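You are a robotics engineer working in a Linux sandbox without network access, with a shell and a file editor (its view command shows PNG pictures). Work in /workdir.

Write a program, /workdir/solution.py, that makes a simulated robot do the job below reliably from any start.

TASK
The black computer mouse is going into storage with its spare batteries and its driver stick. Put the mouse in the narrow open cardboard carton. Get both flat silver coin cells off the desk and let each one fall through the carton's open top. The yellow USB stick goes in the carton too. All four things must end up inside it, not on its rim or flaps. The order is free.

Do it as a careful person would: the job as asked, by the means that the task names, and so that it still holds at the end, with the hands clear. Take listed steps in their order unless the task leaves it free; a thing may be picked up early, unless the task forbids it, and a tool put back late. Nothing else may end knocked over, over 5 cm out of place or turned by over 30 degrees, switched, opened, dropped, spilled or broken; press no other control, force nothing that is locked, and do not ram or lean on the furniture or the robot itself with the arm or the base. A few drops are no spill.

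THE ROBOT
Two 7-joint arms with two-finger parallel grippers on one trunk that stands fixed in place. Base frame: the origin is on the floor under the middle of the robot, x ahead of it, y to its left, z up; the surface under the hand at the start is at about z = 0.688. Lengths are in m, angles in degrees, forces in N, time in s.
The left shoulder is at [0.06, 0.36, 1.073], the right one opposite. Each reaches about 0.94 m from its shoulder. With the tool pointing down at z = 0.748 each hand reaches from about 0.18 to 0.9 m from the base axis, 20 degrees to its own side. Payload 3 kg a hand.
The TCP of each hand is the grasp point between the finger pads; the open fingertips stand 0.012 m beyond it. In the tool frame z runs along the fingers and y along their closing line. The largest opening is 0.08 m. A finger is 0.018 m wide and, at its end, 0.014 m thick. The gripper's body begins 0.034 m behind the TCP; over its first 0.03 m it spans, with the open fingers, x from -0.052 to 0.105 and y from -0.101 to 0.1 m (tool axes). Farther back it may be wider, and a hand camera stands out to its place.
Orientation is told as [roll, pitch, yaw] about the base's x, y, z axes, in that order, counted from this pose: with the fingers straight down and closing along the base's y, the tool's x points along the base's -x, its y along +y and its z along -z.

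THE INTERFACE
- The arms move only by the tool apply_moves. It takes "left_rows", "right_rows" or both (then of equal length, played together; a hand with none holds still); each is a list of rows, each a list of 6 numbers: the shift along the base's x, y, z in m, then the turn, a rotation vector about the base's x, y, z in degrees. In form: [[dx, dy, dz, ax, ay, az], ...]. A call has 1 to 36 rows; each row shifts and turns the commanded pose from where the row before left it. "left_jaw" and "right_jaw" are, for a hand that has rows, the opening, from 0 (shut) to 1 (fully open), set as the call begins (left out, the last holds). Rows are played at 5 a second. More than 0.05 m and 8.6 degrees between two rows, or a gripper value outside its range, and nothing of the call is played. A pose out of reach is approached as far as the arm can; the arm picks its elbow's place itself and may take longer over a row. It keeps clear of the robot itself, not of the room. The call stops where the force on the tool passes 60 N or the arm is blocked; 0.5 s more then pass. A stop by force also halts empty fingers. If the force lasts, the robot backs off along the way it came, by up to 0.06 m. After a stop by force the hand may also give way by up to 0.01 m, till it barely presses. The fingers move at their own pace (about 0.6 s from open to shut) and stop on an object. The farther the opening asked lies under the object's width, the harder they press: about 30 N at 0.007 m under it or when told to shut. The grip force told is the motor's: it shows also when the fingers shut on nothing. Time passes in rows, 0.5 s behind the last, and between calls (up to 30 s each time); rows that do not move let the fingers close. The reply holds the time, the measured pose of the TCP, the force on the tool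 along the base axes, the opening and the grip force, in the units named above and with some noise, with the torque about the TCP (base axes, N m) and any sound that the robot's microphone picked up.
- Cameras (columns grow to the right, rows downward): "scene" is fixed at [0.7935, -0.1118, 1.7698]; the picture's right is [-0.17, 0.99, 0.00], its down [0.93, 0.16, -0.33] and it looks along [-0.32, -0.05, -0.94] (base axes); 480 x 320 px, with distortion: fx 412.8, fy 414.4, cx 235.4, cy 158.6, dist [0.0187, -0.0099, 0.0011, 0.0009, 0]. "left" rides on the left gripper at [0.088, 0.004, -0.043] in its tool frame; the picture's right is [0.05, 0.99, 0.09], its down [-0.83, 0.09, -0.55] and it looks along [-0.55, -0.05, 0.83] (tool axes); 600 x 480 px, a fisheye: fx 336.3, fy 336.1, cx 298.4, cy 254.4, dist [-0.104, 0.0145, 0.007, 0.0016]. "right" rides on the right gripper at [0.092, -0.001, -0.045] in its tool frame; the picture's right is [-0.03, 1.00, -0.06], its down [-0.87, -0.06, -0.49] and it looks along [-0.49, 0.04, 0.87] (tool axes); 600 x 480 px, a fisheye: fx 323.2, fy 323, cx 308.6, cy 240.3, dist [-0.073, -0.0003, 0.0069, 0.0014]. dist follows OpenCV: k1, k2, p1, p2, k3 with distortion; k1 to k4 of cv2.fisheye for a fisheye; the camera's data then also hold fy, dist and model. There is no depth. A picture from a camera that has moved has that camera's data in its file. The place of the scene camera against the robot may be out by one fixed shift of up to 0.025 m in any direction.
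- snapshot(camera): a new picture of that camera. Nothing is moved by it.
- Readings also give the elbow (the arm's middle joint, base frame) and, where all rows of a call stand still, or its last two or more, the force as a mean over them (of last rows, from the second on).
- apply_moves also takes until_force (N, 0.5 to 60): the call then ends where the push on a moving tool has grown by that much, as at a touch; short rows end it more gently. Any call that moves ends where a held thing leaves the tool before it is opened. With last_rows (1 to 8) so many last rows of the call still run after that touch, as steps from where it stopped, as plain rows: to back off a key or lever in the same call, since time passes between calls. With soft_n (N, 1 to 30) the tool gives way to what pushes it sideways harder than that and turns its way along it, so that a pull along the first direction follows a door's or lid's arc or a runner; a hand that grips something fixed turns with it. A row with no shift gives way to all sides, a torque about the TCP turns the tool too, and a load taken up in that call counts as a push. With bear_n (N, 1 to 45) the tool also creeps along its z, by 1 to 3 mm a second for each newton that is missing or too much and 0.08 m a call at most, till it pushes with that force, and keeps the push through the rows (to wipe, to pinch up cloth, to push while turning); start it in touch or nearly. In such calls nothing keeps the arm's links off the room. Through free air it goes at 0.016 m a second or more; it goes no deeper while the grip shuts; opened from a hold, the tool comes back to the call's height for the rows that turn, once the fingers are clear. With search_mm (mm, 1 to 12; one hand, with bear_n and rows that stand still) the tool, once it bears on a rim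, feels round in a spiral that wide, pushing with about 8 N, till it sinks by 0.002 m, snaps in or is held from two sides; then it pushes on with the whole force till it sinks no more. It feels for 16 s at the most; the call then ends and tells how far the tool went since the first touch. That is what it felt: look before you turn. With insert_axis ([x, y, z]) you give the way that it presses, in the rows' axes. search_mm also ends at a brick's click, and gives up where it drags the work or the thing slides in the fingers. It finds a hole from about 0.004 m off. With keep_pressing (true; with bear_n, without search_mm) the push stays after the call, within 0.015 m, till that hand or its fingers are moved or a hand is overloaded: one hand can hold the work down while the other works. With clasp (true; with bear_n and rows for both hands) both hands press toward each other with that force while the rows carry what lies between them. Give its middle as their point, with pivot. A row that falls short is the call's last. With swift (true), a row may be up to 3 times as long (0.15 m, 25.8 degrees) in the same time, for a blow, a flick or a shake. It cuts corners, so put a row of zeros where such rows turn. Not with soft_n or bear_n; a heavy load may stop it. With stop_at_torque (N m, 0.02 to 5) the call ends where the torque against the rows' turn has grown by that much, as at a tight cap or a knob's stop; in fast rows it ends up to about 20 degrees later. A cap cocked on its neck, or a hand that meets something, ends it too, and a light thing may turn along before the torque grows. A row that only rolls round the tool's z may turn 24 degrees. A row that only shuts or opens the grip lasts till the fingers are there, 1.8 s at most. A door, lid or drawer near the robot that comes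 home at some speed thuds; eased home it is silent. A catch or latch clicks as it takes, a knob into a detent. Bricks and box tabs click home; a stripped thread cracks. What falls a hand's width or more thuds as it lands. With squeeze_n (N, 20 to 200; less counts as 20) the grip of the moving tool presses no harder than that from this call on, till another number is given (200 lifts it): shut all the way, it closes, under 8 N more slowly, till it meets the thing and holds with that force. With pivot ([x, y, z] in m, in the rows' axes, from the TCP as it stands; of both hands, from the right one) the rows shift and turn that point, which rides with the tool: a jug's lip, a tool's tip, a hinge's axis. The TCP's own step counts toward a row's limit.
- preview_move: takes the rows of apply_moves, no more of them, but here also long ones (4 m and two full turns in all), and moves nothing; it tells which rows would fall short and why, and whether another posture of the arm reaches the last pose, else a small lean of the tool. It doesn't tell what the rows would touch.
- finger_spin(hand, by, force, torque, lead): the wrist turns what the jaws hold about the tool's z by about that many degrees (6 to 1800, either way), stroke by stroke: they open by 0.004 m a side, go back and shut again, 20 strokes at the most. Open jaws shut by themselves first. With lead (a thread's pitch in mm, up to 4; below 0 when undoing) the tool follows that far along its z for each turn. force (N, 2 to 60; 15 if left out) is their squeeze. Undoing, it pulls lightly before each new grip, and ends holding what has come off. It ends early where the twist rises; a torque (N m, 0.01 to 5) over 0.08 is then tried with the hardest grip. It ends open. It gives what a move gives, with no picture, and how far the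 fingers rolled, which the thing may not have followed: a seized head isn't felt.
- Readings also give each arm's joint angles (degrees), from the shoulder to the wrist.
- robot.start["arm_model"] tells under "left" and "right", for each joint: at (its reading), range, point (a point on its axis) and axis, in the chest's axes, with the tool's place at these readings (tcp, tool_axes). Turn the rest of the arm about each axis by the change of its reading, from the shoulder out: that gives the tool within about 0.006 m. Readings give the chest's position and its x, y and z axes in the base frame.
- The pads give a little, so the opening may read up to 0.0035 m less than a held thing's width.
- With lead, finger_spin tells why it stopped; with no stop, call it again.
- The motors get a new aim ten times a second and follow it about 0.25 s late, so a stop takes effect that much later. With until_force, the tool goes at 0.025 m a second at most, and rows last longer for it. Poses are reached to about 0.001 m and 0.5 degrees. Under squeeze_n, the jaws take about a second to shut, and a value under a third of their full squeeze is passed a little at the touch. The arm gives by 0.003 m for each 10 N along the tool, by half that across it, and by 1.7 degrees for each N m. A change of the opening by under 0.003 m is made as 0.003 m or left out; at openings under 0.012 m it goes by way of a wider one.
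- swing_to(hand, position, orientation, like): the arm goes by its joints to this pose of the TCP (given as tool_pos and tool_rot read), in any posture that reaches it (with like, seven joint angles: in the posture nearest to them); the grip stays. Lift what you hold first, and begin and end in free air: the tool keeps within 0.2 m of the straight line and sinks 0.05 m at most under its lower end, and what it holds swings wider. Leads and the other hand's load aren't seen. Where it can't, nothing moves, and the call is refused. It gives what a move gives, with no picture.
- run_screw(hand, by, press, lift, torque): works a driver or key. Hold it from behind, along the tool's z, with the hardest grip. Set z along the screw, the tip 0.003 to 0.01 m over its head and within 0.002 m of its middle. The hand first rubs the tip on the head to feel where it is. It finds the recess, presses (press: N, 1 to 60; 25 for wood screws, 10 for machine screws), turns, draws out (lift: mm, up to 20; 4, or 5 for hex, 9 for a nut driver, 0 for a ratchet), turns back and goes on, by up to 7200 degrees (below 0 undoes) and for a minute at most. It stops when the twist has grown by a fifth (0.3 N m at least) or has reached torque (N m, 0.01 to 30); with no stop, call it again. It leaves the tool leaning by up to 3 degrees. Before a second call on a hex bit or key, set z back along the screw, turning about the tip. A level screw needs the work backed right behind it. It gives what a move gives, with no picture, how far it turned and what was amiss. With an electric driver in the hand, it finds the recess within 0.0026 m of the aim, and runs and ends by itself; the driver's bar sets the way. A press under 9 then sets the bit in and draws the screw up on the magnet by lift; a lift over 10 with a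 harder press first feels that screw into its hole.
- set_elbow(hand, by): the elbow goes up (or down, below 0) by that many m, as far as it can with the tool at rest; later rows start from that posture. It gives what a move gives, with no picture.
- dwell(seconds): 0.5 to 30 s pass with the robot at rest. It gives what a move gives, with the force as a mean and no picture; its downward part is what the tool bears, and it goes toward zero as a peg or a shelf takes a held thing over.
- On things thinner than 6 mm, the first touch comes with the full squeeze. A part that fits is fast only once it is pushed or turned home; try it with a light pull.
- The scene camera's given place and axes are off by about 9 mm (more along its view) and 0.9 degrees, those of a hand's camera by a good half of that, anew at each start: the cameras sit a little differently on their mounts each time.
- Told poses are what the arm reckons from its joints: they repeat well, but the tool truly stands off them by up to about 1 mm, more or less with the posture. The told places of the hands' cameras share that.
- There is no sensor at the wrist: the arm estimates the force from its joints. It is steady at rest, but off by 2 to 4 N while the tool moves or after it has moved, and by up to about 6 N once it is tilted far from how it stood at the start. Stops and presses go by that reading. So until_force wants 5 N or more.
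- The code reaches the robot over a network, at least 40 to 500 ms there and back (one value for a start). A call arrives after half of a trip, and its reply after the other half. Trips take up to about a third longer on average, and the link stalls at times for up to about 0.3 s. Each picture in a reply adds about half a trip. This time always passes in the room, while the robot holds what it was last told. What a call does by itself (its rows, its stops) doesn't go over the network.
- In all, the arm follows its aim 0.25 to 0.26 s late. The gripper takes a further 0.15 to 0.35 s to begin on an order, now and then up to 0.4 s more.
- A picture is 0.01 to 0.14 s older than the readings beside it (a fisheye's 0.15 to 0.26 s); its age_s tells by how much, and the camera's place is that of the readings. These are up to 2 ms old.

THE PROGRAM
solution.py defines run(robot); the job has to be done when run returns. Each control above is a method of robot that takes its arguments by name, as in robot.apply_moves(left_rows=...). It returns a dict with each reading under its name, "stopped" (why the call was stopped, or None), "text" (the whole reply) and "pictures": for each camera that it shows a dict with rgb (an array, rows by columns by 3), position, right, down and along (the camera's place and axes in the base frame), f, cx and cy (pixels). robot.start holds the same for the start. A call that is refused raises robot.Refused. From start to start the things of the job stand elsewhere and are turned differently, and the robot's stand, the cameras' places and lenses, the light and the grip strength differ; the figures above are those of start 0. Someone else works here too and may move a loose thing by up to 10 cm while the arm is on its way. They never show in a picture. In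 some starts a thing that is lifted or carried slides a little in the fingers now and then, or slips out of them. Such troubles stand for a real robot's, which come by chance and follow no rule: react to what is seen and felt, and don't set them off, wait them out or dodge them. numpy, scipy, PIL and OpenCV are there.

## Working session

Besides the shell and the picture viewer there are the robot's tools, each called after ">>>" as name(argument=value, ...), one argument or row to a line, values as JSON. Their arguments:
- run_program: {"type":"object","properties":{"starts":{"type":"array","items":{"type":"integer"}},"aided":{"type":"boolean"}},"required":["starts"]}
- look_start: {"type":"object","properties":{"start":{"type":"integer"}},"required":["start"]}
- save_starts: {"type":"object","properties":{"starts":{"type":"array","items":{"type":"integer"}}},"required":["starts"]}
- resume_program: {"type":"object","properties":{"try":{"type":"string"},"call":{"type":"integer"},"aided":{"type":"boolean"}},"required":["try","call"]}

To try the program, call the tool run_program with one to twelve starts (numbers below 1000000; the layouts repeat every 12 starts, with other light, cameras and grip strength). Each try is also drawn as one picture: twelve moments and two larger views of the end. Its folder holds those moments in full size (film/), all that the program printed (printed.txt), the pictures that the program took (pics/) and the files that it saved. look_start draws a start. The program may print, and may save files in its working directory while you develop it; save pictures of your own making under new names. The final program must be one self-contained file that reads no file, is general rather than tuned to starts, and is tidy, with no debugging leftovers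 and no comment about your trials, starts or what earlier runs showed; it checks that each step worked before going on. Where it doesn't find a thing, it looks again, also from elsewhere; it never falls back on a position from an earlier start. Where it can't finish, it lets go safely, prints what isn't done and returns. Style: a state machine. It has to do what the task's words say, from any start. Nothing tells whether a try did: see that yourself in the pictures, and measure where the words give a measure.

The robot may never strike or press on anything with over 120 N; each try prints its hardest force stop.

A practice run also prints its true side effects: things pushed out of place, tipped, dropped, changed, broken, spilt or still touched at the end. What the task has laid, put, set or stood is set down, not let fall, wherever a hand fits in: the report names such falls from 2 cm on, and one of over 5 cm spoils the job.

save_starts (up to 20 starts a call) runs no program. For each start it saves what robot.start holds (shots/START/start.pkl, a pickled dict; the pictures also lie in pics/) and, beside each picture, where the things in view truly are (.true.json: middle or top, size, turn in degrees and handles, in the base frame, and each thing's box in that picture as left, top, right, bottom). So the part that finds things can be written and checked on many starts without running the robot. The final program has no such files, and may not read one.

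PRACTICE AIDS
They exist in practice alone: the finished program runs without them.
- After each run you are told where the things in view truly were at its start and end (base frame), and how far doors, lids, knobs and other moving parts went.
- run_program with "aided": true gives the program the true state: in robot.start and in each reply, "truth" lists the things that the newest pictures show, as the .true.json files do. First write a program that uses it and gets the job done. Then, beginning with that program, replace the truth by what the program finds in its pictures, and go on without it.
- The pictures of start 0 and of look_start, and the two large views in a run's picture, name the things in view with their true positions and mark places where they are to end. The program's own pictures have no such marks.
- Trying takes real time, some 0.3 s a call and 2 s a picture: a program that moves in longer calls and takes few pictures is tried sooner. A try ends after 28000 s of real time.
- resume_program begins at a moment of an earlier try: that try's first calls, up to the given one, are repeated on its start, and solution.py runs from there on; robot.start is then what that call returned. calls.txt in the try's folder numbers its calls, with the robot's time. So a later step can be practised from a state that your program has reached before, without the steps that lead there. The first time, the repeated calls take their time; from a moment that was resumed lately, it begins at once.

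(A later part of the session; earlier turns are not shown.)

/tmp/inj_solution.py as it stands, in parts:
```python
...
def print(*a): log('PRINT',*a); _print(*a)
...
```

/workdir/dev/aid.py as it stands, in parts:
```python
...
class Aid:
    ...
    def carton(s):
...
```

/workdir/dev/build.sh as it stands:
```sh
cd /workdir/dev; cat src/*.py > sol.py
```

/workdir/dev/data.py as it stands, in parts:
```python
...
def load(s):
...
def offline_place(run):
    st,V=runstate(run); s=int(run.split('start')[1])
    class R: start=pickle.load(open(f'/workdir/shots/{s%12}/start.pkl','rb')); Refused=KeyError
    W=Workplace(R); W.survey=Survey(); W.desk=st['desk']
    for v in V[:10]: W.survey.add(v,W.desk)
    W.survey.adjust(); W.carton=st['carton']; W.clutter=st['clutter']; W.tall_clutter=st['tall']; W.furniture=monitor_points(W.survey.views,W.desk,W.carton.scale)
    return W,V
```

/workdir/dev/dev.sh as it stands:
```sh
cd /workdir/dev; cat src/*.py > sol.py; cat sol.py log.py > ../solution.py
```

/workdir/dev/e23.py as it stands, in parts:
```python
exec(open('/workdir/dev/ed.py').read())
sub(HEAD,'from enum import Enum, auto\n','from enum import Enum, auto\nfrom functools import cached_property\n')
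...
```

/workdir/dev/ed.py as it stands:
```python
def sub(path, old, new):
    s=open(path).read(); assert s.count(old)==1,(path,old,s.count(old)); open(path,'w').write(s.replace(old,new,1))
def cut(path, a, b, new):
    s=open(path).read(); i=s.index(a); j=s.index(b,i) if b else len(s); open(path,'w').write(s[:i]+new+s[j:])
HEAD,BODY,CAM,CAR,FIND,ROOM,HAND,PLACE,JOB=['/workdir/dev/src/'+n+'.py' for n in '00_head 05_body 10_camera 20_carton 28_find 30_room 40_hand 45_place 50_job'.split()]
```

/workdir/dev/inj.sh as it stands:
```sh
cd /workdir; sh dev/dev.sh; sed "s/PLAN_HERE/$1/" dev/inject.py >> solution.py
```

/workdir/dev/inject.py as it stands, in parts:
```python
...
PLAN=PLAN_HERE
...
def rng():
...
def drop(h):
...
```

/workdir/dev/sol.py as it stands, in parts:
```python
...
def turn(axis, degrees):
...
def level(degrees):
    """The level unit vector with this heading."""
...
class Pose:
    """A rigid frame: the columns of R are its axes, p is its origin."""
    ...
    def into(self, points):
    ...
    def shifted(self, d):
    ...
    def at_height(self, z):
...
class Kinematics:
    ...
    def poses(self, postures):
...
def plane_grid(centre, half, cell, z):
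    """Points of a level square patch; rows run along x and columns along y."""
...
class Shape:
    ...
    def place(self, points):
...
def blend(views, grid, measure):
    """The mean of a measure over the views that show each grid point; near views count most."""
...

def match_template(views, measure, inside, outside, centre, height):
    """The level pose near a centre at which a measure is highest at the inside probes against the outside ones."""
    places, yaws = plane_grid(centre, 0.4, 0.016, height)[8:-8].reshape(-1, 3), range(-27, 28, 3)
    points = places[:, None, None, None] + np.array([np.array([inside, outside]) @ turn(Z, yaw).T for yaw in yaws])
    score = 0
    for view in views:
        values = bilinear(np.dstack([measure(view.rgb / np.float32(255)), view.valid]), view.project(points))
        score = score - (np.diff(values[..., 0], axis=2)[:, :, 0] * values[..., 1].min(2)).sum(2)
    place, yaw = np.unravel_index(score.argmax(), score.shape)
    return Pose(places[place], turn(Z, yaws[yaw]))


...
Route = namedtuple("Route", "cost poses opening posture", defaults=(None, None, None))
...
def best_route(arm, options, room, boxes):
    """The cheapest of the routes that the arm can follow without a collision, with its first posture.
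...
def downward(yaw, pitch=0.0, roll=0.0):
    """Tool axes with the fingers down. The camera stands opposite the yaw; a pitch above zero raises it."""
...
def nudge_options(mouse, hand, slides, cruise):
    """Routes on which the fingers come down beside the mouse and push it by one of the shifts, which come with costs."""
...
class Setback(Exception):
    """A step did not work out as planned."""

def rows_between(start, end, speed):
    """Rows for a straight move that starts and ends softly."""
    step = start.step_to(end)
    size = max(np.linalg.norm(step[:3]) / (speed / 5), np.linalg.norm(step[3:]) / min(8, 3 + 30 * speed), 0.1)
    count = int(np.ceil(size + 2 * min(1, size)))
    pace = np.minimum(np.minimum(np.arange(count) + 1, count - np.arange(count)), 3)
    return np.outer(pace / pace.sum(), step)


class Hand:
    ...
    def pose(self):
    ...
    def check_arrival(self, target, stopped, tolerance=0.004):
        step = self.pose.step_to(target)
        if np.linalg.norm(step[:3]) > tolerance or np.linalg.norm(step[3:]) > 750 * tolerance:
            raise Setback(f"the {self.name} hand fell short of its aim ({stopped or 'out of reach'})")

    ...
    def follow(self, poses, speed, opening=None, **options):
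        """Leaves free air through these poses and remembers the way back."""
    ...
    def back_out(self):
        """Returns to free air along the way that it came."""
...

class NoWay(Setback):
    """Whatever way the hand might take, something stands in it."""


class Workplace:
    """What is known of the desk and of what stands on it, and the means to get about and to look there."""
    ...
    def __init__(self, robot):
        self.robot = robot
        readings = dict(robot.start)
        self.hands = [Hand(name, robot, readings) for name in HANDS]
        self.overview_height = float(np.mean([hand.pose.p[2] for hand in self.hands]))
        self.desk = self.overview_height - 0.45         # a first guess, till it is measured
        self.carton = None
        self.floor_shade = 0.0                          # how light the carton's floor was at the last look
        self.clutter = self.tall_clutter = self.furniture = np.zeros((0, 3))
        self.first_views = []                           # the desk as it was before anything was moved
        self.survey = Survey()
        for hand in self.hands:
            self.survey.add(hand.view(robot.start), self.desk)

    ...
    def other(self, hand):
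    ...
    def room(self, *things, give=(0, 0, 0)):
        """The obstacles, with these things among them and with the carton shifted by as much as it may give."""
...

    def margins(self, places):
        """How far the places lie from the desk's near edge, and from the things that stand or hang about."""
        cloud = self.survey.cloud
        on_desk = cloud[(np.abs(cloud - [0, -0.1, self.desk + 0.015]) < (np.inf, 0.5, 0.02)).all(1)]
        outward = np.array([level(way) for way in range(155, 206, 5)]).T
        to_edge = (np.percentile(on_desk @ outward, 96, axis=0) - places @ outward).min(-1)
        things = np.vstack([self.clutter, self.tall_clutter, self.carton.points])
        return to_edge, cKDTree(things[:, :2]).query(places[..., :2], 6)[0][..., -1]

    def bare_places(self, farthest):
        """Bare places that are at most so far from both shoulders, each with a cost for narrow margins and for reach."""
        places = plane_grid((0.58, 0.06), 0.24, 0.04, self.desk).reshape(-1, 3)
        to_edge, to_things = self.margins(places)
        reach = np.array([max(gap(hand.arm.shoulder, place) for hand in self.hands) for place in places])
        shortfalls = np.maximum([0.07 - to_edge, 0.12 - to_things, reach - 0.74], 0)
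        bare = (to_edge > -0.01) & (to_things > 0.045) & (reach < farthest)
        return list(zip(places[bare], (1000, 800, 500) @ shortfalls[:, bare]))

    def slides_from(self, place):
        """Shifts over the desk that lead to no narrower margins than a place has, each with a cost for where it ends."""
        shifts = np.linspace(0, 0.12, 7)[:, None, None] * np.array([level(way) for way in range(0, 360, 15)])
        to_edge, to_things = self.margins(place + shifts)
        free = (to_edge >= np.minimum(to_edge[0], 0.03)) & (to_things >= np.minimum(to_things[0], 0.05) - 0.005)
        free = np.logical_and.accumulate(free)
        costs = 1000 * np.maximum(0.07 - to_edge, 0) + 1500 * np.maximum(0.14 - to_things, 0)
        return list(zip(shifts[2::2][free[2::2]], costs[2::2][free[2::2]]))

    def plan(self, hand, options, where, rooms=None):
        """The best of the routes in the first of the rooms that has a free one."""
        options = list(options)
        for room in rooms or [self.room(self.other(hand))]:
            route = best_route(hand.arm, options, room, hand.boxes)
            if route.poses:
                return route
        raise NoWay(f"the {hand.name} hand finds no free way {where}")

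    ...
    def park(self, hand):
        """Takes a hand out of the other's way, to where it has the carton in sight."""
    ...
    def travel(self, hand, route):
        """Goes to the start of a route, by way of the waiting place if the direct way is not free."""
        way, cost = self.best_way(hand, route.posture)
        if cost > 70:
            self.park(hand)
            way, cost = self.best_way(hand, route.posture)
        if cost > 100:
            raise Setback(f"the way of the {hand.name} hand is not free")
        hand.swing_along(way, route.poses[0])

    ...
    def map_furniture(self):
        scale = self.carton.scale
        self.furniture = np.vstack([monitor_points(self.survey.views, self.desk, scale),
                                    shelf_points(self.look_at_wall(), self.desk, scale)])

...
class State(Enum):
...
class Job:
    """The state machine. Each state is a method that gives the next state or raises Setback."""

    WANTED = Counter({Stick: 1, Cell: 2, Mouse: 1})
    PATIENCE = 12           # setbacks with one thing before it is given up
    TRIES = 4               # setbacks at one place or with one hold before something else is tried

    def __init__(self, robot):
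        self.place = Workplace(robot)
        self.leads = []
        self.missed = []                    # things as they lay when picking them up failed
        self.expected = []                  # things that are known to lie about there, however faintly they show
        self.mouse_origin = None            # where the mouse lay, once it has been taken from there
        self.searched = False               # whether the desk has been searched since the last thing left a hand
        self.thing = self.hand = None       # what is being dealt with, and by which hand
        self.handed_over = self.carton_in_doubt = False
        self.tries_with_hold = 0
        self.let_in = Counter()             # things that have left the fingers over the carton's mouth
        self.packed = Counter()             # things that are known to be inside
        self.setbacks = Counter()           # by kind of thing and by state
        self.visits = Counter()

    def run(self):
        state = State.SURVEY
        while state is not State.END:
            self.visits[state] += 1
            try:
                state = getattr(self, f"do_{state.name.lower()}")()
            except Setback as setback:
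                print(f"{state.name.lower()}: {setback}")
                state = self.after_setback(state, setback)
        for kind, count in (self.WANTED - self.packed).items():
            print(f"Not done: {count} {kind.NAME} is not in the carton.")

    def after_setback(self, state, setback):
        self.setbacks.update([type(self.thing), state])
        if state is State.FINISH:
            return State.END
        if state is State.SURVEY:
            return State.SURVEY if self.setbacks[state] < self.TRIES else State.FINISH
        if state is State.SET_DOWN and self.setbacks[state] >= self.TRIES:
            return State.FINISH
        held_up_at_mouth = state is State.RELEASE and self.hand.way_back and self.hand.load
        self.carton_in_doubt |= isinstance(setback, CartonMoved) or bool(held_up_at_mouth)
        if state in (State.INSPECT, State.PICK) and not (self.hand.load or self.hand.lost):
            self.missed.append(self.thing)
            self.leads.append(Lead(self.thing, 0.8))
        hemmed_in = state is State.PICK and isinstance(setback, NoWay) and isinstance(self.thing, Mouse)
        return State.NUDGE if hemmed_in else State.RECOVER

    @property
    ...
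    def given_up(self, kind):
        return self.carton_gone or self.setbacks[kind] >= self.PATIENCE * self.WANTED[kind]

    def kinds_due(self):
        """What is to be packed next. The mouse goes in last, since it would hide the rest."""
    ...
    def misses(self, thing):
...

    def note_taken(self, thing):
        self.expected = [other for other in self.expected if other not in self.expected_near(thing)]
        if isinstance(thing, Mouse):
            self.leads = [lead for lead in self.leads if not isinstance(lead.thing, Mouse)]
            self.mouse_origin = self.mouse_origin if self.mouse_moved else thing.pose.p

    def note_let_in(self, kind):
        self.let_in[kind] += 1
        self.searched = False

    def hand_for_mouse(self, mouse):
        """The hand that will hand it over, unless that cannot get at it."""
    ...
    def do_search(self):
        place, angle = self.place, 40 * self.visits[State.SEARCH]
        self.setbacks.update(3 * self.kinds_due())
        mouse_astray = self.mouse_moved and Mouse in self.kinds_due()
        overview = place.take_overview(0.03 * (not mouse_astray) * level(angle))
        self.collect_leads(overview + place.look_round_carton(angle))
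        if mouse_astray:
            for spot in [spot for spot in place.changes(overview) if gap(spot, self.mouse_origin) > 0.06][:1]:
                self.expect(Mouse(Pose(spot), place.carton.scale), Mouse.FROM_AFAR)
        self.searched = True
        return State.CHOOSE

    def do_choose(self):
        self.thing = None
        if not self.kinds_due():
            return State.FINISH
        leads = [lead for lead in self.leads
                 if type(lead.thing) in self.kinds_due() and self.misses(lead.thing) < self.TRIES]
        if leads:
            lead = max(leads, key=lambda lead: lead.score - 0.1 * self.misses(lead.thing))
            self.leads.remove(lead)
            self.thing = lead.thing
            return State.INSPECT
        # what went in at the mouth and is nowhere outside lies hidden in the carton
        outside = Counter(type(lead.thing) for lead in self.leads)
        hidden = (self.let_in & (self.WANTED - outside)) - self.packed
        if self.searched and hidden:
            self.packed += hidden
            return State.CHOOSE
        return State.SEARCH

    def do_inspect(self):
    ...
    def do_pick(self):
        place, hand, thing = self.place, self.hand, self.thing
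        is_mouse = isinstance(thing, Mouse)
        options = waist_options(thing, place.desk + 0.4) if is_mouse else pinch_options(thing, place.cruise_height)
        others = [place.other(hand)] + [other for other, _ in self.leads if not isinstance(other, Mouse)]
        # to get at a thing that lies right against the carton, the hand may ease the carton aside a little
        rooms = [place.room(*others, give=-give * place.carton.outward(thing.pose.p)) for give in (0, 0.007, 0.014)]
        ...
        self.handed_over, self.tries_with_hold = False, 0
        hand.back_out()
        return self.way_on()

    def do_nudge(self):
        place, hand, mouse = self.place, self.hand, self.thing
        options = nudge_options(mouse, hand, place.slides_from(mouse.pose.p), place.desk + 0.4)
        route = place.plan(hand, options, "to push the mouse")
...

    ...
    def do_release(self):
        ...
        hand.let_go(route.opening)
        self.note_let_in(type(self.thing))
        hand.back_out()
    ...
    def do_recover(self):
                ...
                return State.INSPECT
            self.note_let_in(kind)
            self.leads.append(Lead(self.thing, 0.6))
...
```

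View /tmp/a.png

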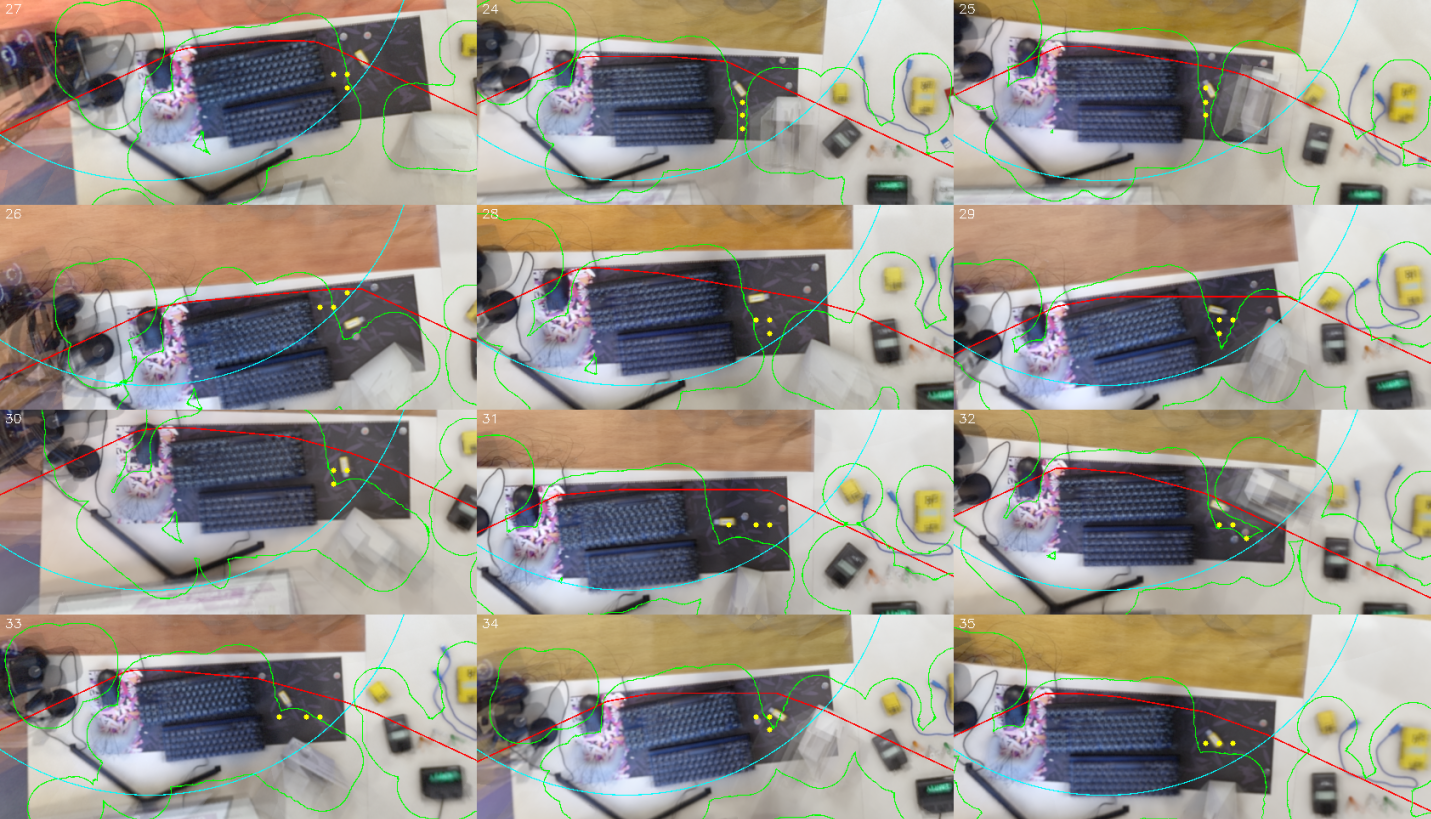

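```bash
cd /workdir/dev && cat > /tmp/e2.py <<'EOF'
exec(open('/workdir/dev/ed.py').read())
cut(PLACE,'    def margins(self','    def bare_places','''    def margins(self, places):
        """How far the places lie from the desk's near edge, and from the things that stand or hang about.

        The edge is taken to run along the front of what stands on the desk."""
        outward = np.array([level(way) for way in range(154, 207, 2)])
        inner, front = np.percentile(self.clutter[np.abs(self.clutter[:, 1] + 0.2) < 0.35] @ outward.T, (70, 97), axis=0)
        straightest = np.argmin(front - inner)
        things = cKDTree(np.vstack([self.clutter, self.tall_clutter, self.carton.points])[:, :2])
        return front[straightest] + 0.04 - places @ outward[straightest], things.query(places[..., :2], 6)[0][..., -1]

''')
sub(PLACE,'''        shortfalls = np.maximum([0.07 - to_edge, 0.12 - to_things, reach - 0.74], 0)
        bare = (to_edge > -0.01) & (to_things > 0.045) & (reach < farthest)
        return list(zip(places[bare], (1000, 800, 500) @ shortfalls[:, bare]))''','''        shortfalls = np.maximum([0.13 - to_edge, 0.12 - to_things, reach - 0.74], 0)
        bare = (to_edge > 0.04) & (to_things > 0.045) & (reach < farthest)
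        return list(zip(places[bare], (700, 1000, 500) @ shortfalls[:, bare]))''')
sub(PLACE,'np.minimum(to_edge[0], 0.03)','np.minimum(to_edge[0], 0.06)')
sub(PLACE,'1000 * np.maximum(0.07 - to_edge, 0)','1000 * np.maximum(0.1 - to_edge, 0)')
EOF
python3 /tmp/e2.py; sh build.sh; python3 /tmp/v.py
```

```text
(no output)
```

View /tmp/a.png

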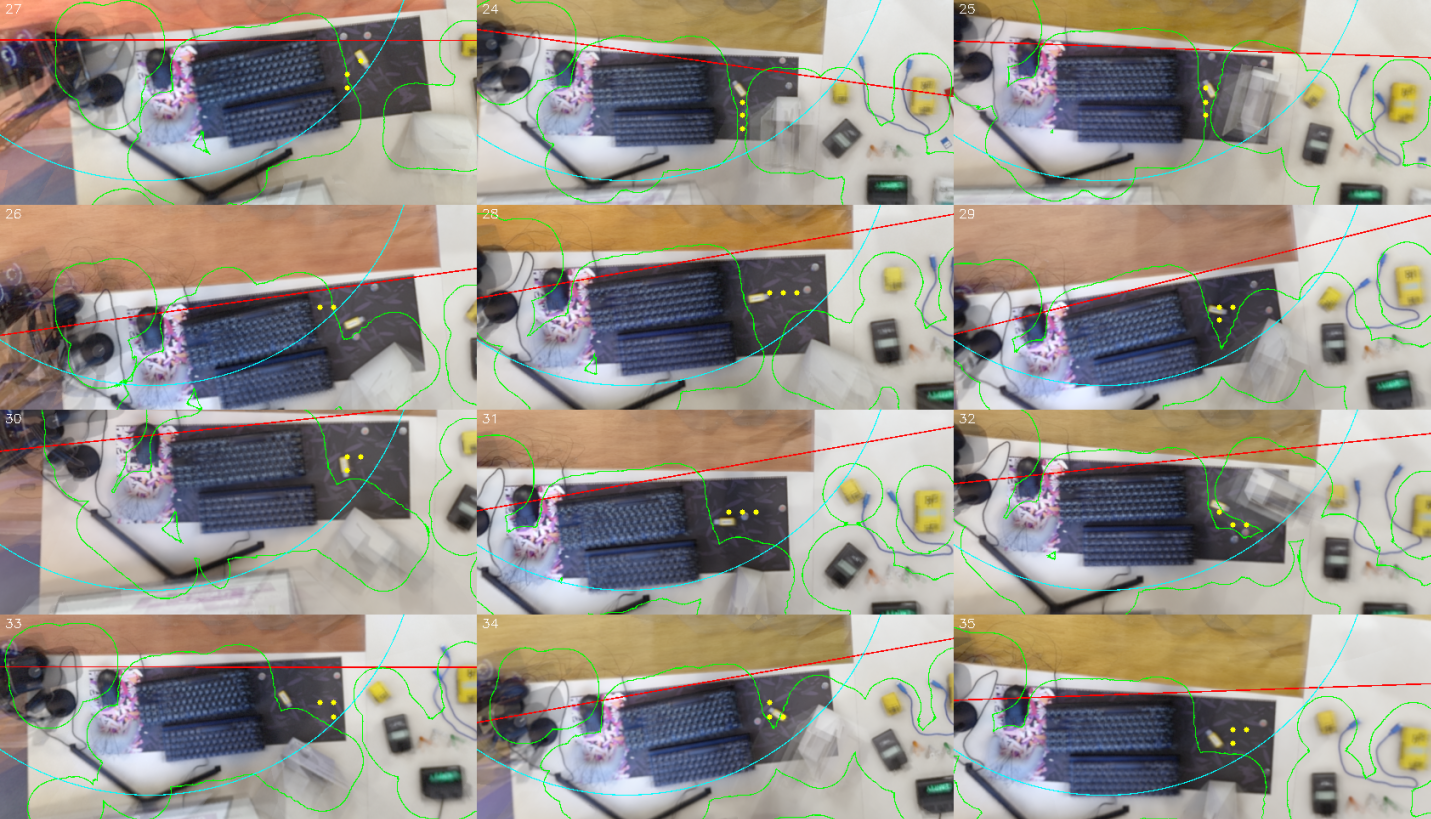

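```bash
cd /workdir/dev && cat > /tmp/e2.py <<'EOF'
exec(open('/workdir/dev/ed.py').read())
cut(PLACE,'    def margins(self','    def bare_places','''    def margins(self, places):
        """How far the places lie from the near edge, and from the things that stand or hang about."""
        things = cKDTree(np.vstack([self.clutter, self.tall_clutter, self.carton.points])[:, :2])
        return self.edge.into(places)[..., 0], things.query(places[..., :2], 6)[0][..., -1]

''')
sub(PLACE,'''[0.13 - to_edge, 0.12''','''[0.1 - to_edge, 0.12''')
sub(PLACE,'''(to_edge > 0.04)''','''(to_edge > 0.02)''')
sub(PLACE,'np.minimum(to_edge[0], 0.06)','np.minimum(to_edge[0], 0.03)')
sub(PLACE,'1000 * np.maximum(0.1 - to_edge, 0)','1000 * np.maximum(0.07 - to_edge, 0)')
sub(PLACE,'''        self.carton = None
''','''        self.edge = self.carton = None
''')
sub(PLACE,'''        scale = self.carton.scale
        self.furniture''','''        scale, self.edge = self.carton.scale, near_edge(self.survey.views, self.desk)
        self.furniture''')
sub(ROOM,'''def match_template(''','''def near_edge(views, desk):
    """A frame on the near edge of the dark mat, close to that of the desk; its x leads away from the robot."""
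    grid = plane_grid((0.5, -0.1), 0.3, 0.002, desk)
    darkening, rated = -np.gradient(blend(views, grid, lambda rgb: rgb.min(2))[..., 0], axis=0), []
    for way in range(-27, 28):
        sums, stops = np.histogram(grid @ level(way), 500, (0, 1), weights=darkening)
        sums = ndimage.gaussian_filter1d(sums, 2)
        rated.append((sums.max(), way, stops[sums.argmax()]))
    _, way, distance = max(rated)
    return Pose(distance * level(way), turn(Z, way))


def match_template(''')
sub('/workdir/dev/data.py','W.furniture=monitor','W.edge=near_edge(W.survey.views,W.desk); W.furniture=monitor')
EOF
python3 /tmp/e2.py; sh build.sh; python3 /tmp/v.py
```

```text
(no output)
```

View /tmp/a.png

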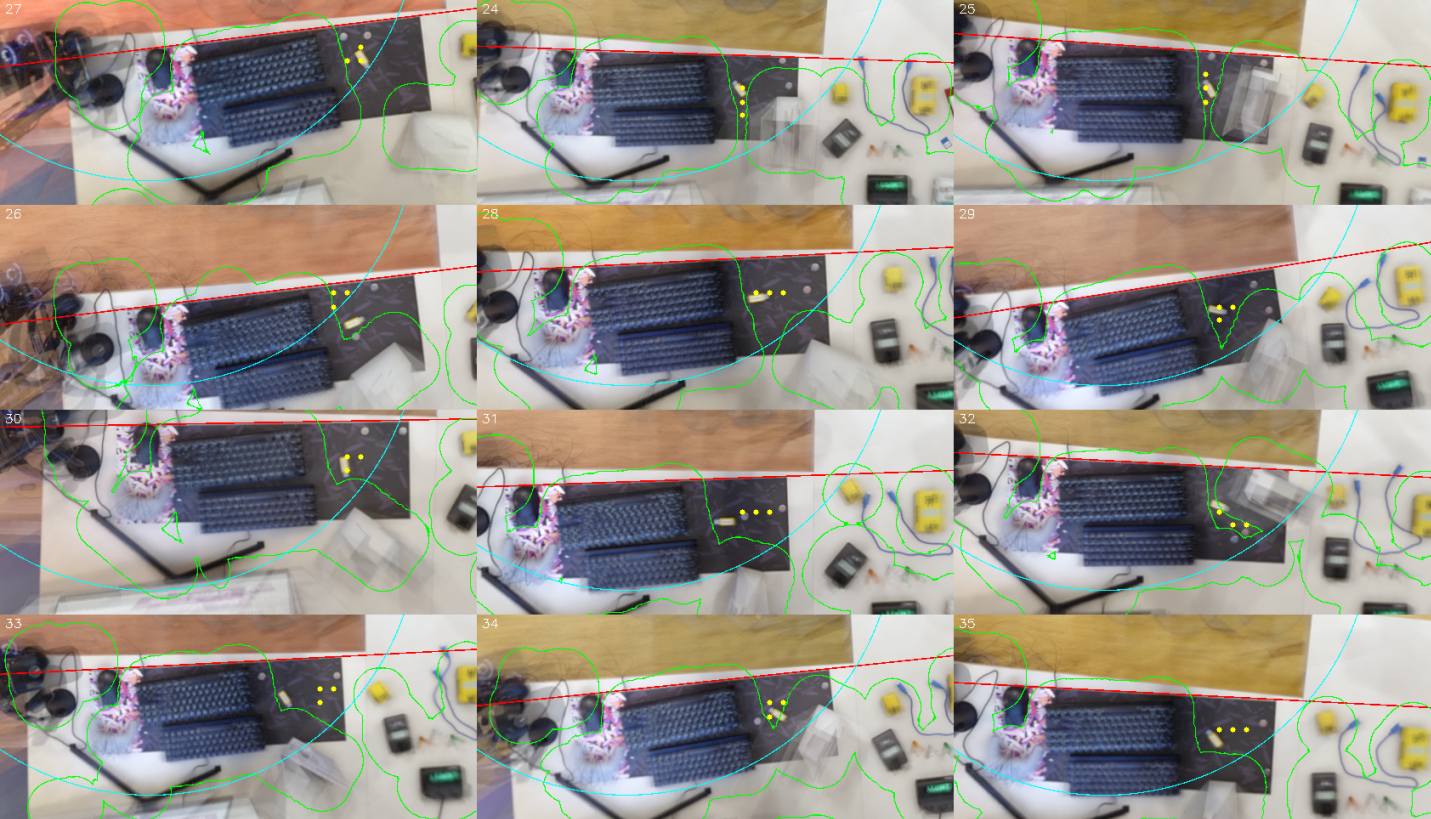

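```bash
cd /workdir/dev && cat > /tmp/e3.py <<'EOF'
exec(open('/workdir/dev/ed.py').read())
sub(PLACE,'''class NoWay(Setback):
    """Whatever way the hand might take, something stands in it."""


''','')
sub(PLACE,'raise NoWay(','raise Blocked(')
sub(PLACE,'raise Setback(f"the way of the','raise Blocked(f"the way of the')
sub(HAND,'''def rows_between(''','''class Blocked(Setback):
    """Something stands in a hand's way."""


def rows_between(''')
sub(HAND,'''            raise Setback(f"the {self.name} hand fell short of its aim ({stopped or 'out of reach'})")''','''            raise Blocked(f"the {self.name} hand fell short of its aim ({stopped or 'out of reach'})")''')
sub(JOB,'''        hemmed_in = state is State.PICK and isinstance(setback, NoWay) and isinstance(self.thing, Mouse)
        return State.NUDGE if hemmed_in else State.RECOVER
''','''            hemmed_in = state is State.PICK and isinstance(setback, Blocked) and self.misses(self.thing) >= 2
            if hemmed_in and isinstance(self.thing, Mouse):
                return State.NUDGE
        return State.RECOVER
''')
sub(JOB,'''        options = nudge_options(mouse''','''        hand.back_out()
        options = nudge_options(mouse''')
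sub(JOB,'''        self.searched = False               # whether the desk has been searched since the last thing left a hand
''','''        self.searches = 0                   # how often the desk has been searched since a thing was last taken
        self.untraceable = set()            # kinds of thing that all searching has not turned up
''')
sub(JOB,'''        return self.carton_gone or self.setbacks[kind] >= self.PATIENCE * self.WANTED[kind]''','''        return self.carton_gone or kind in self.untraceable or self.setbacks[kind] >= self.PATIENCE * self.WANTED[kind]''')
sub(JOB,'PATIENCE = 12 ','PATIENCE = 16 ')
sub(JOB,'''    def note_let_in(self, kind):
        self.let_in[kind] += 1
        self.searched = False

''','')
sub(JOB,'''    def note_taken(self, thing):
''','''    def note_taken(self, thing):
        self.searches = 0
''')
sub(JOB,'self.note_let_in(type(self.thing))','self.let_in[type(self.thing)] += 1')
sub(JOB,'self.note_let_in(kind)','self.let_in[kind] += 1')
sub(JOB,'''        self.setbacks.update(3 * self.kinds_due())
''','''        self.searches += 1
''')
sub(JOB,'''        self.searched = True
''','')
sub(JOB,'''        if self.searched and hidden:
            self.packed += hidden
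            return State.CHOOSE
        return State.SEARCH
''','''        if hidden and self.searches:
            self.packed += hidden
            self.unseen |= hidden
        elif self.searches < self.TRIES:
            return State.SEARCH
        else:
            self.untraceable.update(self.kinds_due())
            self.searches = 0
        return State.CHOOSE
''')
EOF
python3 /tmp/e3.py; grep -c "do_search" ../runs/01[89]_*/log.txt; grep "inside" ../runs/01[89]_*/log.txt | awk '{print $1,$(NF-3),$(NF-2),$(NF-1),$NF}' | head -0; for r in ../runs/01[89]_*; do echo $(basename $r) $(grep " inside " $r/log.txt | sed -e 's/.*inside//' -e 's/  */ /g'); done
```

```text
../runs/018_start14/log.txt:1
../runs/018_start3/log.txt:1
../runs/018_start4/log.txt:1
../runs/018_start6/log.txt:0
../runs/018_start8/log.txt:0
../runs/018_start9/log.txt:0
../runs/019_start24/log.txt:1
../runs/019_start25/log.txt:0
../runs/019_start26/log.txt:0
../runs/019_start27/log.txt:3
../runs/019_start28/log.txt:4
../runs/019_start29/log.txt:7
../runs/019_start30/log.txt:1
../runs/019_start31/log.txt:2
../runs/019_start32/log.txt:0
../runs/019_start33/log.txt:0
../runs/019_start34/log.txt:0
../runs/019_start35/log.txt:0
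018_start14 1 [0. 0. 0.655] 0 [0.055 0.24 0.659] 1 [0.044 0.029 0.737] 0 [0.033 0.546 0.63 ]
018_start3 1 [0.001 0. 0.563] 2 [0.002 0.155 0.591] 2 [0.034 0.13 0.463] 0 [0. 0.562 0.424]
018_start4 1 [0.001 0. 0.625] 1 [0. 0.048 0.503] 1 [0.022 0.103 0.545] 0 [0.004 0.495 0.552]
018_start6 1 [0. 0. 0.686] 2 [0.001 0.048 0.647] 2 [0.037 0.039 0.683] 0 [0.001 0.82 0.631]
018_start8 1 [0. 0. 0.702] 2 [0. 0.02 0.705] 2 [0.04 0.147 0.724] 0 [0.09 0.748 0.635]
018_start9 1 [0. 0. 0.731] 2 [0. 0.023 0.666] 2 [0.12 0.264 0.675] 1 [0.083 0.802 0.67 ]
019_start24 1 [0. 0. 0.765] 0 [0.033 0.192 0.769] 1 [0.048 0.088 0.76 ] 0 [0.007 0.867 0.741]
019_start25 1 [0. 0. 0.667] 2 [0. 0.026 0.661] 1 [0.04 0.218 0.704] 1 [0.001 0.829 0.63 ]
019_start26 1 [0. 0. 0.699] 1 [0.095 0.095 0.716] 2 [0.102 0.063 0.669] 1 [0.012 0.864 0.656]
019_start27 1 [0.008 0. 0.493] 1 [0.004 0.073 0.561] 2 [0.095 0.226 0.566] 0 [0.017 0.373 0.568]
019_start28 1 [0.001 0. 0.576] 2 [0.007 0.212 0.554] 1 [0.026 0.127 0.559]
019_start29 1 [0. 0. 0.732] 1 [0.085 0.157 0.726] 0 [0.01 0.921 0.698]
019_start30 1 [0.001 0. 0.66 ] 0 [0.068 0.283 0.7 ] 1 [0.081 0.056 0.707] 0 [0.001 0.526 0.62 ]
019_start31 1 [0. 0. 0.639] 1 [0.05 0.266 0.628] 1 [0.056 0.027 0.633] 1 [0.019 0.538 0.387]
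019_start32 1 [0. 0. 0.691] 2 [0. 0.062 0.694] 2 [0.03 0.039 0.67 ] 0 [0.026 0.741 0.545]
019_start33 1 [0. 0. 0.7] 2 [0. 0.02 0.692] 1 [0.069 0.179 0.68 ] 0 [0. 0.872 0.523]
019_start34 1 [0. 0. 0.659] 1 [0.084 0.155 0.622] 2 [0.084 0.039 0.669] 0 [0.003 0.92 0.675]
019_start35 1 [0. 0. 0.602] 2 [0.001 0.017 0.608] 2 [0.058 0.109 0.554] 0 [0.024 0.848 0.553]
```

```bash
cd /workdir/dev && cat > /tmp/e4.py <<'EOF'
exec(open('/workdir/dev/ed.py').read())
sub(JOB,'''            self.packed += hidden
            self.unseen |= hidden
''','''            self.packed += hidden
            for kind in hidden.elements():
                print(f"One {kind.NAME} fell at the carton's mouth and is nowhere outside: it is taken to be inside.")
''')
sub(JOB,'''        # what went in at the mouth and is nowhere outside lies hidden in the carton
''','')
sub(JOB,'''        for kind, count in (self.WANTED - self.packed).items():
            print(f"Not done: {count} {kind.NAME} is not in the carton.")''','''        for kind in (self.WANTED - self.packed).elements():
            print(f"Not done: one {kind.NAME} is not in the carton.")''')
sub(JOB,'''            lead = max(leads, key=lambda lead: lead.score - 0.1 * self.misses(lead.thing))
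''','''            lead = max(leads, key=self.promise)
''')
sub(JOB,'''    def note_taken(self''','''    def promise(self, lead):
        """How well a lead is worth following. The cells come first, since the stick may hide them in the carton."""
        return lead.score - 0.1 * self.misses(lead.thing) + 0.3 * isinstance(lead.thing, Cell)

    def note_taken(self''')
EOF
python3 /tmp/e4.py; cat >> inject.py <<'EOF'
def _lay(job,where):
    W,h=job.place,job.hand; r=rng(); W.park(W.other(h))
    for k in range(300):
        if where=='foot':
            side=r.integers(4); c=W.carton
            loc=[(.069+r.uniform(.04,.07),r.uniform(-.05,.05)),(-.069-r.uniform(.04,.07),r.uniform(-.05,.05)),(r.uniform(-.07,.07),-.034-r.uniform(.04,.07)),(r.uniform(-.07,.07),.034+r.uniform(.045,.07))][side]
            p=c.place([*loc,0])
            if W.edge.into(p)[0]<.03 or p[0]>c.pose.p[0]+.02: continue
            z=c.top-W.desk+.0
        else:
            p=W.clutter[r.integers(len(W.clutter))].copy(); z=.1
            if not(-.3<p[1]<.15) or W.edge.into(p)[0]<.06: continue
        goal=Pose(p,downward(r.uniform(-100,100))).at_height(W.desk+z); goal=goal.shifted(-(goal.R@h.load.pose.p)*[1,1,0])
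        route=best_route(h.arm,[Route(0,[goal.at_height(W.cruise_height+.06),goal])],W.room(W.other(h)),h.boxes)
        if route.cost<60: break
    W.travel(h,route); h.follow(route.poses[1:],.1); drop(h)
_ho=Job.do_hand_over
def ho(job):
    if PLAN and PLAN[0] in('foot','keys'): _lay(job,PLAN.pop(0))
    return _ho(job)
Job.do_hand_over=ho
EOF
cd ..; sh dev/inj.sh "['foot','keys']"
```

```text
(no output)
```

>>> run_program(
  starts=[51,52,53,58],
  aided=true,
)

```text
start 51: the program crashed; ended at 391 s after 222 calls; force stops 0; side effects: mouse is still touched; mouse left is still touched; mouse right is still touched; picture: runs/025_start51/film.png
truly, at the start (base frame, m): mouse middle [0.519, -0.33, 0.805], turned -77.0 degrees; open game pad carton middle [0.69, 0.49, 0.892], turned 87.0 degrees; old coin cell middle [0.423, 0.28, 0.786], turned -80.0 degrees; coin cell middle [0.427, 0.21, 0.786], turned 10.0 degrees; usb stick middle [0.493, 0.266, 0.788], turned 123.0 degrees; front keyboard space key middle [0.466, -0.011, 0.812], slid to -0.0 (shut 0.0, open 0.004); front keyboard b key middle [0.485, -0.004, 0.812], slid to -0.0 (shut 0.0, open 0.004); front keyboard v key middle [0.48, 0.015, 0.812], slid to -0.0 (shut 0.0, open 0.004); front keyboard n key middle [0.489, -0.024, 0.812], slid to -0.0 (shut 0.0, open 0.004); front keyboard g key middle [0.502, 0.01, 0.812], slid to -0.0 (shut 0.0, open 0.004); front keyboard h key middle [0.506, -0.01, 0.812], slid to -0.0 (shut 0.0, open 0.004); front keyboard f key middle [0.498, 0.029, 0.812], slid to -0.0 (shut 0.0, open 0.004); front keyboard j key middle [0.511, -0.029, 0.812], slid to -0.0 (shut 0.0, open 0.004); front keyboard y key middle [0.525, -0.001, 0.812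], slid to -0.0 (shut 0.0, open 0.004); front keyboard t key middle [0.521, 0.019, 0.812], slid to -0.0 (shut 0.0, open 0.004); front keyboard c key middle [0.476, 0.035, 0.812], slid to -0.0 (shut 0.0, open 0.004)
truly, at the end (base frame, m): mouse middle [0.505, -0.272, 1.178], turned -78.0 degrees; open game pad carton middle [0.69, 0.49, 0.892], turned 87.0 degrees; mouse right button middle [0.547, -0.28, 1.183], slid to -0.0 (shut 0.0, open 0.002); mouse left button middle [0.54, -0.248, 1.184], slid to -0.0 (shut 0.0, open 0.002); microphone gain knob middle [0.455, -0.475, 1.024], turned to 0.0 degrees (shut 0.0, open 240.0); microphone middle [0.454, -0.47, 0.975], turned to -0.0 degrees (shut -20.0, open 30.0); microphone light button middle [0.424, -0.514, 0.972], slid to -0.0 (shut 0.0, open 0.002); microphone mute button middle [0.429, -0.53, 0.975], slid to -0.0 (shut 0.0, open 0.002); monitor screen middle [0.849, -0.185, 1.048], turned to -0.1 degrees (shut -4.0, open 16.0); front keyboard right arrow key middle [0.511, -0.224, 0.812], slid to -0.0 (shut 0.0, open 0.004); front keyboard down arrow key middle [0.507, -0.204, 0.812], slid to -0.0 (shut 0.0, open 0.004); front keyboard up arrow key middle [0.527, -0.2, 0.812], slid to -0.0 (shut 0.0, open 0.004); front keyboard page down key middle [0.57, -0.211, 0.812], slid to -0.0 (shut 0.0, open 0.004); grey game pad right stick middle [0.675, -0.324, 0.839], turned to -0.0 degrees (shut -22.0, open 22.0); front keyboard page up key middle [0.59, -0.207, 0.812], slid to -0.0 (shut 0.0, open 0.004); front keyboard end key middle [0.566, -0.192, 0.812], slid to -0.0 (shut 0.0, open 0.004)
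truly, parts that move: front keyboard space key slides from 0 (shut) to 4 (open) mm: -0 at the start, -0 to -0 on the way, -0 at the end; front keyboard b key slides from 0 (shut) to 4 (open) mm: -0 at the start, -0 to -0 on the way, -0 at the end; front keyboard v key slides from 0 (shut) to 4 (open) mm: -0 at the start, -0 to -0 on the way, -0 at the end; front keyboard n key slides from 0 (shut) to 4 (open) mm: -0 at the start, -0 to -0 on the way, -0 at the end; front keyboard g key slides from 0 (shut) to 4 (open) mm: -0 at the start, -0 to -0 on the way, -0 at the end; front keyboard h key slides from 0 (shut) to 4 (open) mm: -0 at the start, -0 to -0 on the way, -0 at the end; front keyboard f key slides from 0 (shut) to 4 (open) mm: -0 at the start, -0 to -0 on the way, -0 at the end; front keyboard j key slides from 0 (shut) to 4 (open) mm: -0 at the start, -0 to -0 on the way, -0 at the end
pick: the coin cell is no longer where it was
Traceback (most recent call last):
  File "solution.py", line 2134, in run
    job=Job(Spy(robot)); job.run()
                         ~~~~~~~^^
  File "solution.py", line 1765, in run
    state = getattr(self, f"do_{state.name.lower()}")()
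  File "solution.py", line 2190, in ho
    if PLAN and PLAN[0] in('foot','keys'): _lay(job,PLAN.pop(0))
                                           ~~~~^^^^^^^^^^^^^^^^^
  File "solution.py", line 2187, in _lay
    W.travel(h,route); h.follow(route.poses[1:],.1); drop(h)
    ~~~~~~~~^^^^^^^^^
  File "solution.py", line 1555, in travel
    way, cost = self.best_way(hand, route.posture)
                ~~~~~~~~~~~~~^^^^^^^^^^^^^^^^^^^^^
  File "solution.py", line 1535, in best_way
    for way in hand.arm.ways(hand.posture, posture):
               ~~~~~~~~~~~~~^^^^^^^^^^^^^^^^^^^^^^^
  File "solution.py", line 189, in ways
    _, axes, p, R = self.chain(np.array([start, end]))
                               ~~~~~~~~^^^^^^^^^^^^^^
ValueError: setting an array element with a sequence. The requested array has an inhomogeneous shape after 1 dimensions. The detected shape was (2,) + inhomogeneous part.

start 52: the program crashed; ended at 336 s after 201 calls; force stops 0; side effects: mouse is still touched; mouse left is still touched; mouse right is still touched; picture: runs/025_start52/film.png
truly, at the start (base frame, m): mouse middle [0.564, -0.567, 0.816], turned -82.0 degrees; open game pad carton middle [0.779, 0.244, 0.906], turned 67.0 degrees; old coin cell middle [0.567, 0.17, 0.796], turned -98.0 degrees; coin cell middle [0.502, 0.194, 0.796], turned 144.0 degrees; usb stick middle [0.589, 0.028, 0.799], turned -171.0 degrees
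truly, at the end (base frame, m): mouse middle [0.561, -0.569, 1.188], turned -82.0 degrees; open game pad carton middle [0.779, 0.244, 0.906], turned 67.0 degrees; mouse right button middle [0.603, -0.58, 1.193], slid to -0.0 (shut 0.0, open 0.002); mouse left button middle [0.598, -0.547, 1.193], slid to -0.0 (shut 0.0, open 0.002); microphone gain knob middle [0.488, -0.711, 1.04], turned to 0.0 degrees (shut 0.0, open 240.0); microphone middle [0.487, -0.705, 0.99], turned to -0.0 degrees (shut -20.0, open 30.0); microphone light button middle [0.453, -0.749, 0.987], slid to -0.0 (shut 0.0, open 0.002); microphone mute button middle [0.457, -0.765, 0.99], slid to -0.0 (shut 0.0, open 0.002); monitor screen middle [0.912, -0.445, 1.064], turned to -0.1 degrees (shut -4.0, open 16.0); grey game pad left stick middle [0.754, -0.513, 0.851], turned to -0.0 degrees (shut -22.0, open 22.0); front keyboard right arrow key middle [0.564, -0.459, 0.823], slid to -0.0 (shut 0.0, open 0.004); front keyboard page down key middle [0.625, -0.451, 0.823], slid to -0.0 (shut 0.0, open 0.004); front keyboard down arrow key middle [0.561, -0.439, 0.823], slid to -0.0 (shut 0.0, open 0.004); front keyboard up arrow key middle [0.582, -0.436, 0.823], slid to -0.0 (shut 0.0, open 0.004); front keyboard page up key middle [0.645, -0.448, 0.824], slid to -0.0 (shut 0.0, open 0.004); front keyboard end key middle [0.622, -0.43, 0.823], slid to -0.0 (shut 0.0, open 0.004)
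truly, parts that move: microphone gain knob turns from 0 (shut) to 240 (open) degrees: 0 at the start, 0 to 0 on the way, 0 at the end; microphone turns from -20 (shut) to 30 (open) degrees: -0 at the start, -0 to -0 on the way, -0 at the end; microphone mute button slides from 0 (shut) to 2 (open) mm: -0 at the start, -0 to -0 on the way, -0 at the end; microphone light button slides from 0 (shut) to 2 (open) mm: -0 at the start, -0 to -0 on the way, -0 at the end; battery tester test button slides from 0 (shut) to 2 (open) mm: -0 at the start, -0 to -0 on the way, -0 at the end; rear keyboard left control key slides from 0 (shut) to 4 (open) mm: -0 at the start, -0 to -0 on the way, -0 at the end; rear keyboard left shift key slides from 0 (shut) to 4 (open) mm: -0 at the start, -0 to -0 on the way, -0 at the end; front keyboard escape key slides from 0 (shut) to 4 (open) mm: -0 at the start, -0 to -0 on the way, -0 at the end
Traceback (most recent call last):
  File "solution.py", line 2134, in run
    job=Job(Spy(robot)); job.run()
                         ~~~~~~~^^
  File "solution.py", line 1765, in run
    state = getattr(self, f"do_{state.name.lower()}")()
  File "solution.py", line 2190, in ho
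    if PLAN and PLAN[0] in('foot','keys'): _lay(job,PLAN.pop(0))
                                           ~~~~^^^^^^^^^^^^^^^^^
  File "solution.py", line 2187, in _lay
    W.travel(h,route); h.follow(route.poses[1:],.1); drop(h)
    ~~~~~~~~^^^^^^^^^
  File "solution.py", line 1555, in travel
    way, cost = self.best_way(hand, route.posture)
                ~~~~~~~~~~~~~^^^^^^^^^^^^^^^^^^^^^
  File "solution.py", line 1535, in best_way
    for way in hand.arm.ways(hand.posture, posture):
               ~~~~~~~~~~~~~^^^^^^^^^^^^^^^^^^^^^^^
  File "solution.py", line 189, in ways
    _, axes, p, R = self.chain(np.array([start, end]))
                               ~~~~~~~~^^^^^^^^^^^^^^
ValueError: setting an array element with a sequence. The requested array has an inhomogeneous shape after 1 dimensions. The detected shape was (2,) + inhomogeneous part.

start 53: the program ran to its end; ended at 489 s after 292 calls; force stops 0; side effects: mouse on the floor; picture: runs/025_start53/film.png
truly, at the start (base frame, m): mouse middle [0.666, -0.562, 0.746], turned -76.0 degrees; open game pad carton middle [0.733, 0.125, 0.828], turned 156.0 degrees; old coin cell middle [0.628, 0.127, 0.728], turned 20.0 degrees; coin cell middle [0.553, 0.082, 0.728], turned -100.0 degrees; usb stick middle [0.627, -0.025, 0.73], turned 166.0 degrees
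truly, at the end (base frame, m): mouse middle [0.371, -0.036, 0.017], turned 157.0 degrees; open game pad carton middle [0.733, 0.125, 0.828], turned 156.0 degrees; old coin cell middle [0.734, 0.126, 0.732], turned -87.0 degrees; coin cell middle [0.749, 0.148, 0.732], turned 145.0 degrees; usb stick middle [0.708, 0.161, 0.734], turned -112.0 degrees
truly, parts that move: microphone gain knob turns from 0 (shut) to 240 (open) degrees: 0 at the start, 0 to 0 on the way, 0 at the end; microphone turns from -20 (shut) to 30 (open) degrees: -0 at the start, -0 to -0 on the way, -0 at the end; battery tester test button slides from 0 (shut) to 2 (open) mm: -0 at the start, -0 to -0 on the way, -0 at the end; lead tester power switch turns from -7 (shut) to 7 (open) degrees: -7 at the start, -7 to -7 on the way, -7 at the end; rear keyboard left control key slides from 0 (shut) to 3 (open) mm: -0 at the start, -0 to -0 on the way, -0 at the end; rear keyboard caps lock key slides from 0 (shut) to 3 (open) mm: -0 at the start, -0 to -0 on the way, -0 at the end; rear keyboard left shift key slides from 0 (shut) to 3 (open) mm: -0 at the start, -0 to -0 on the way, -0 at the end; rear keyboard tab key slides from 0 (shut) to 3 (open) mm: -0 at the start, -0 to -0 on the way, -0 at the end
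hand_over: the mouse slipped out of the fingers
One mouse fell at the carton's mouth and is nowhere outside: it is taken to be inside.

start 58: the program ran to its end; ended at 534 s after 297 calls; force stops 0; side effects: mouse on the floor; picture: runs/025_start58/film.png
truly, at the start (base frame, m): mouse middle [0.607, -0.463, 0.739], turned -78.0 degrees; open game pad carton middle [0.662, 0.203, 0.819], turned 155.0 degrees; old coin cell middle [0.632, 0.025, 0.721], turned 66.0 degrees; coin cell middle [0.528, 0.224, 0.721], turned -125.0 degrees; usb stick middle [0.61, 0.083, 0.724], turned -34.0 degrees; microphone gain knob middle [0.546, -0.594, 0.938], turned to 0.0 degrees (shut 0.0, open 240.0); monitor screen middle [0.91, -0.337, 0.96], turned to -0.0 degrees (shut -4.0, open 16.0); microphone middle [0.546, -0.589, 0.894], turned to -0.0 degrees (shut -20.0, open 30.0); front keyboard menu key middle [0.586, -0.283, 0.745], slid to -0.0 (shut 0.0, open 0.003); front keyboard function key middle [0.581, -0.261, 0.745], slid to -0.0 (shut 0.0, open 0.003); front keyboard right control key middle [0.59, -0.306, 0.745], slid to -0.0 (shut 0.0, open 0.003); front keyboard right shift key middle [0.605, -0.289, 0.745], slid to -0.0 (shut 0.0, open 0.003); front keyboard slash key middle [0.599, -0.255, 0.745], slid to -0.0 (shut 0.0, open 0.003); front keyboard right alt key middle [0.577, -0.239, 0.745], slid to -0.0 (shut 0.0, open 0.003); front keyboard dot key middle [0.595, -0.237, 0.745], slid to -0.0 (shut 0.0, open 0.003); front keyboard quote key middle [0.618, -0.261, 0.745], slid to -0.0 (shut 0.0, open 0.003)
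truly, at the end (base frame, m): mouse middle [0.515, -0.043, 0.025], turned -176.0 degrees; open game pad carton middle [0.663, 0.198, 0.819], turned 159.0 degrees; old coin cell middle [0.671, 0.206, 0.725], turned 21.0 degrees; coin cell middle [0.659, 0.227, 0.725], turned 167.0 degrees; usb stick middle [0.682, 0.179, 0.727], turned 90.0 degrees; microphone gain knob middle [0.546, -0.594, 0.938], turned to 0.0 degrees (shut 0.0, open 240.0); microphone middle [0.546, -0.589, 0.894], turned to -0.0 degrees (shut -20.0, open 30.0)
truly, parts that move: microphone gain knob turns from 0 (shut) to 240 (open) degrees: 0 at the start, 0 to 0 on the way, 0 at the end; monitor screen turns from -4 (shut) to 16 (open) degrees: -0 at the start, -0 to -0 on the way, -0 at the end; microphone turns from -20 (shut) to 30 (open) degrees: -0 at the start, -0 to -0 on the way, -0 at the end; front keyboard menu key slides from 0 (shut) to 3 (open) mm: -0 at the start, -0 to -0 on the way, -0 at the end; front keyboard function key slides from 0 (shut) to 3 (open) mm: -0 at the start, -0 to -0 on the way, -0 at the end; front keyboard right control key slides from 0 (shut) to 3 (open) mm: -0 at the start, -0 to -0 on the way, -0 at the end; front keyboard right shift key slides from 0 (shut) to 3 (open) mm: -0 at the start, -0 to -0 on the way, -0 at the end; front keyboard slash key slides from 0 (shut) to 3 (open) mm: -0 at the start, -0 to -0 on the way, -0 at the end
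hand_over: the mouse slipped out of the fingers
One mouse fell at the carton's mouth and is nowhere outside: it is taken to be inside.
```

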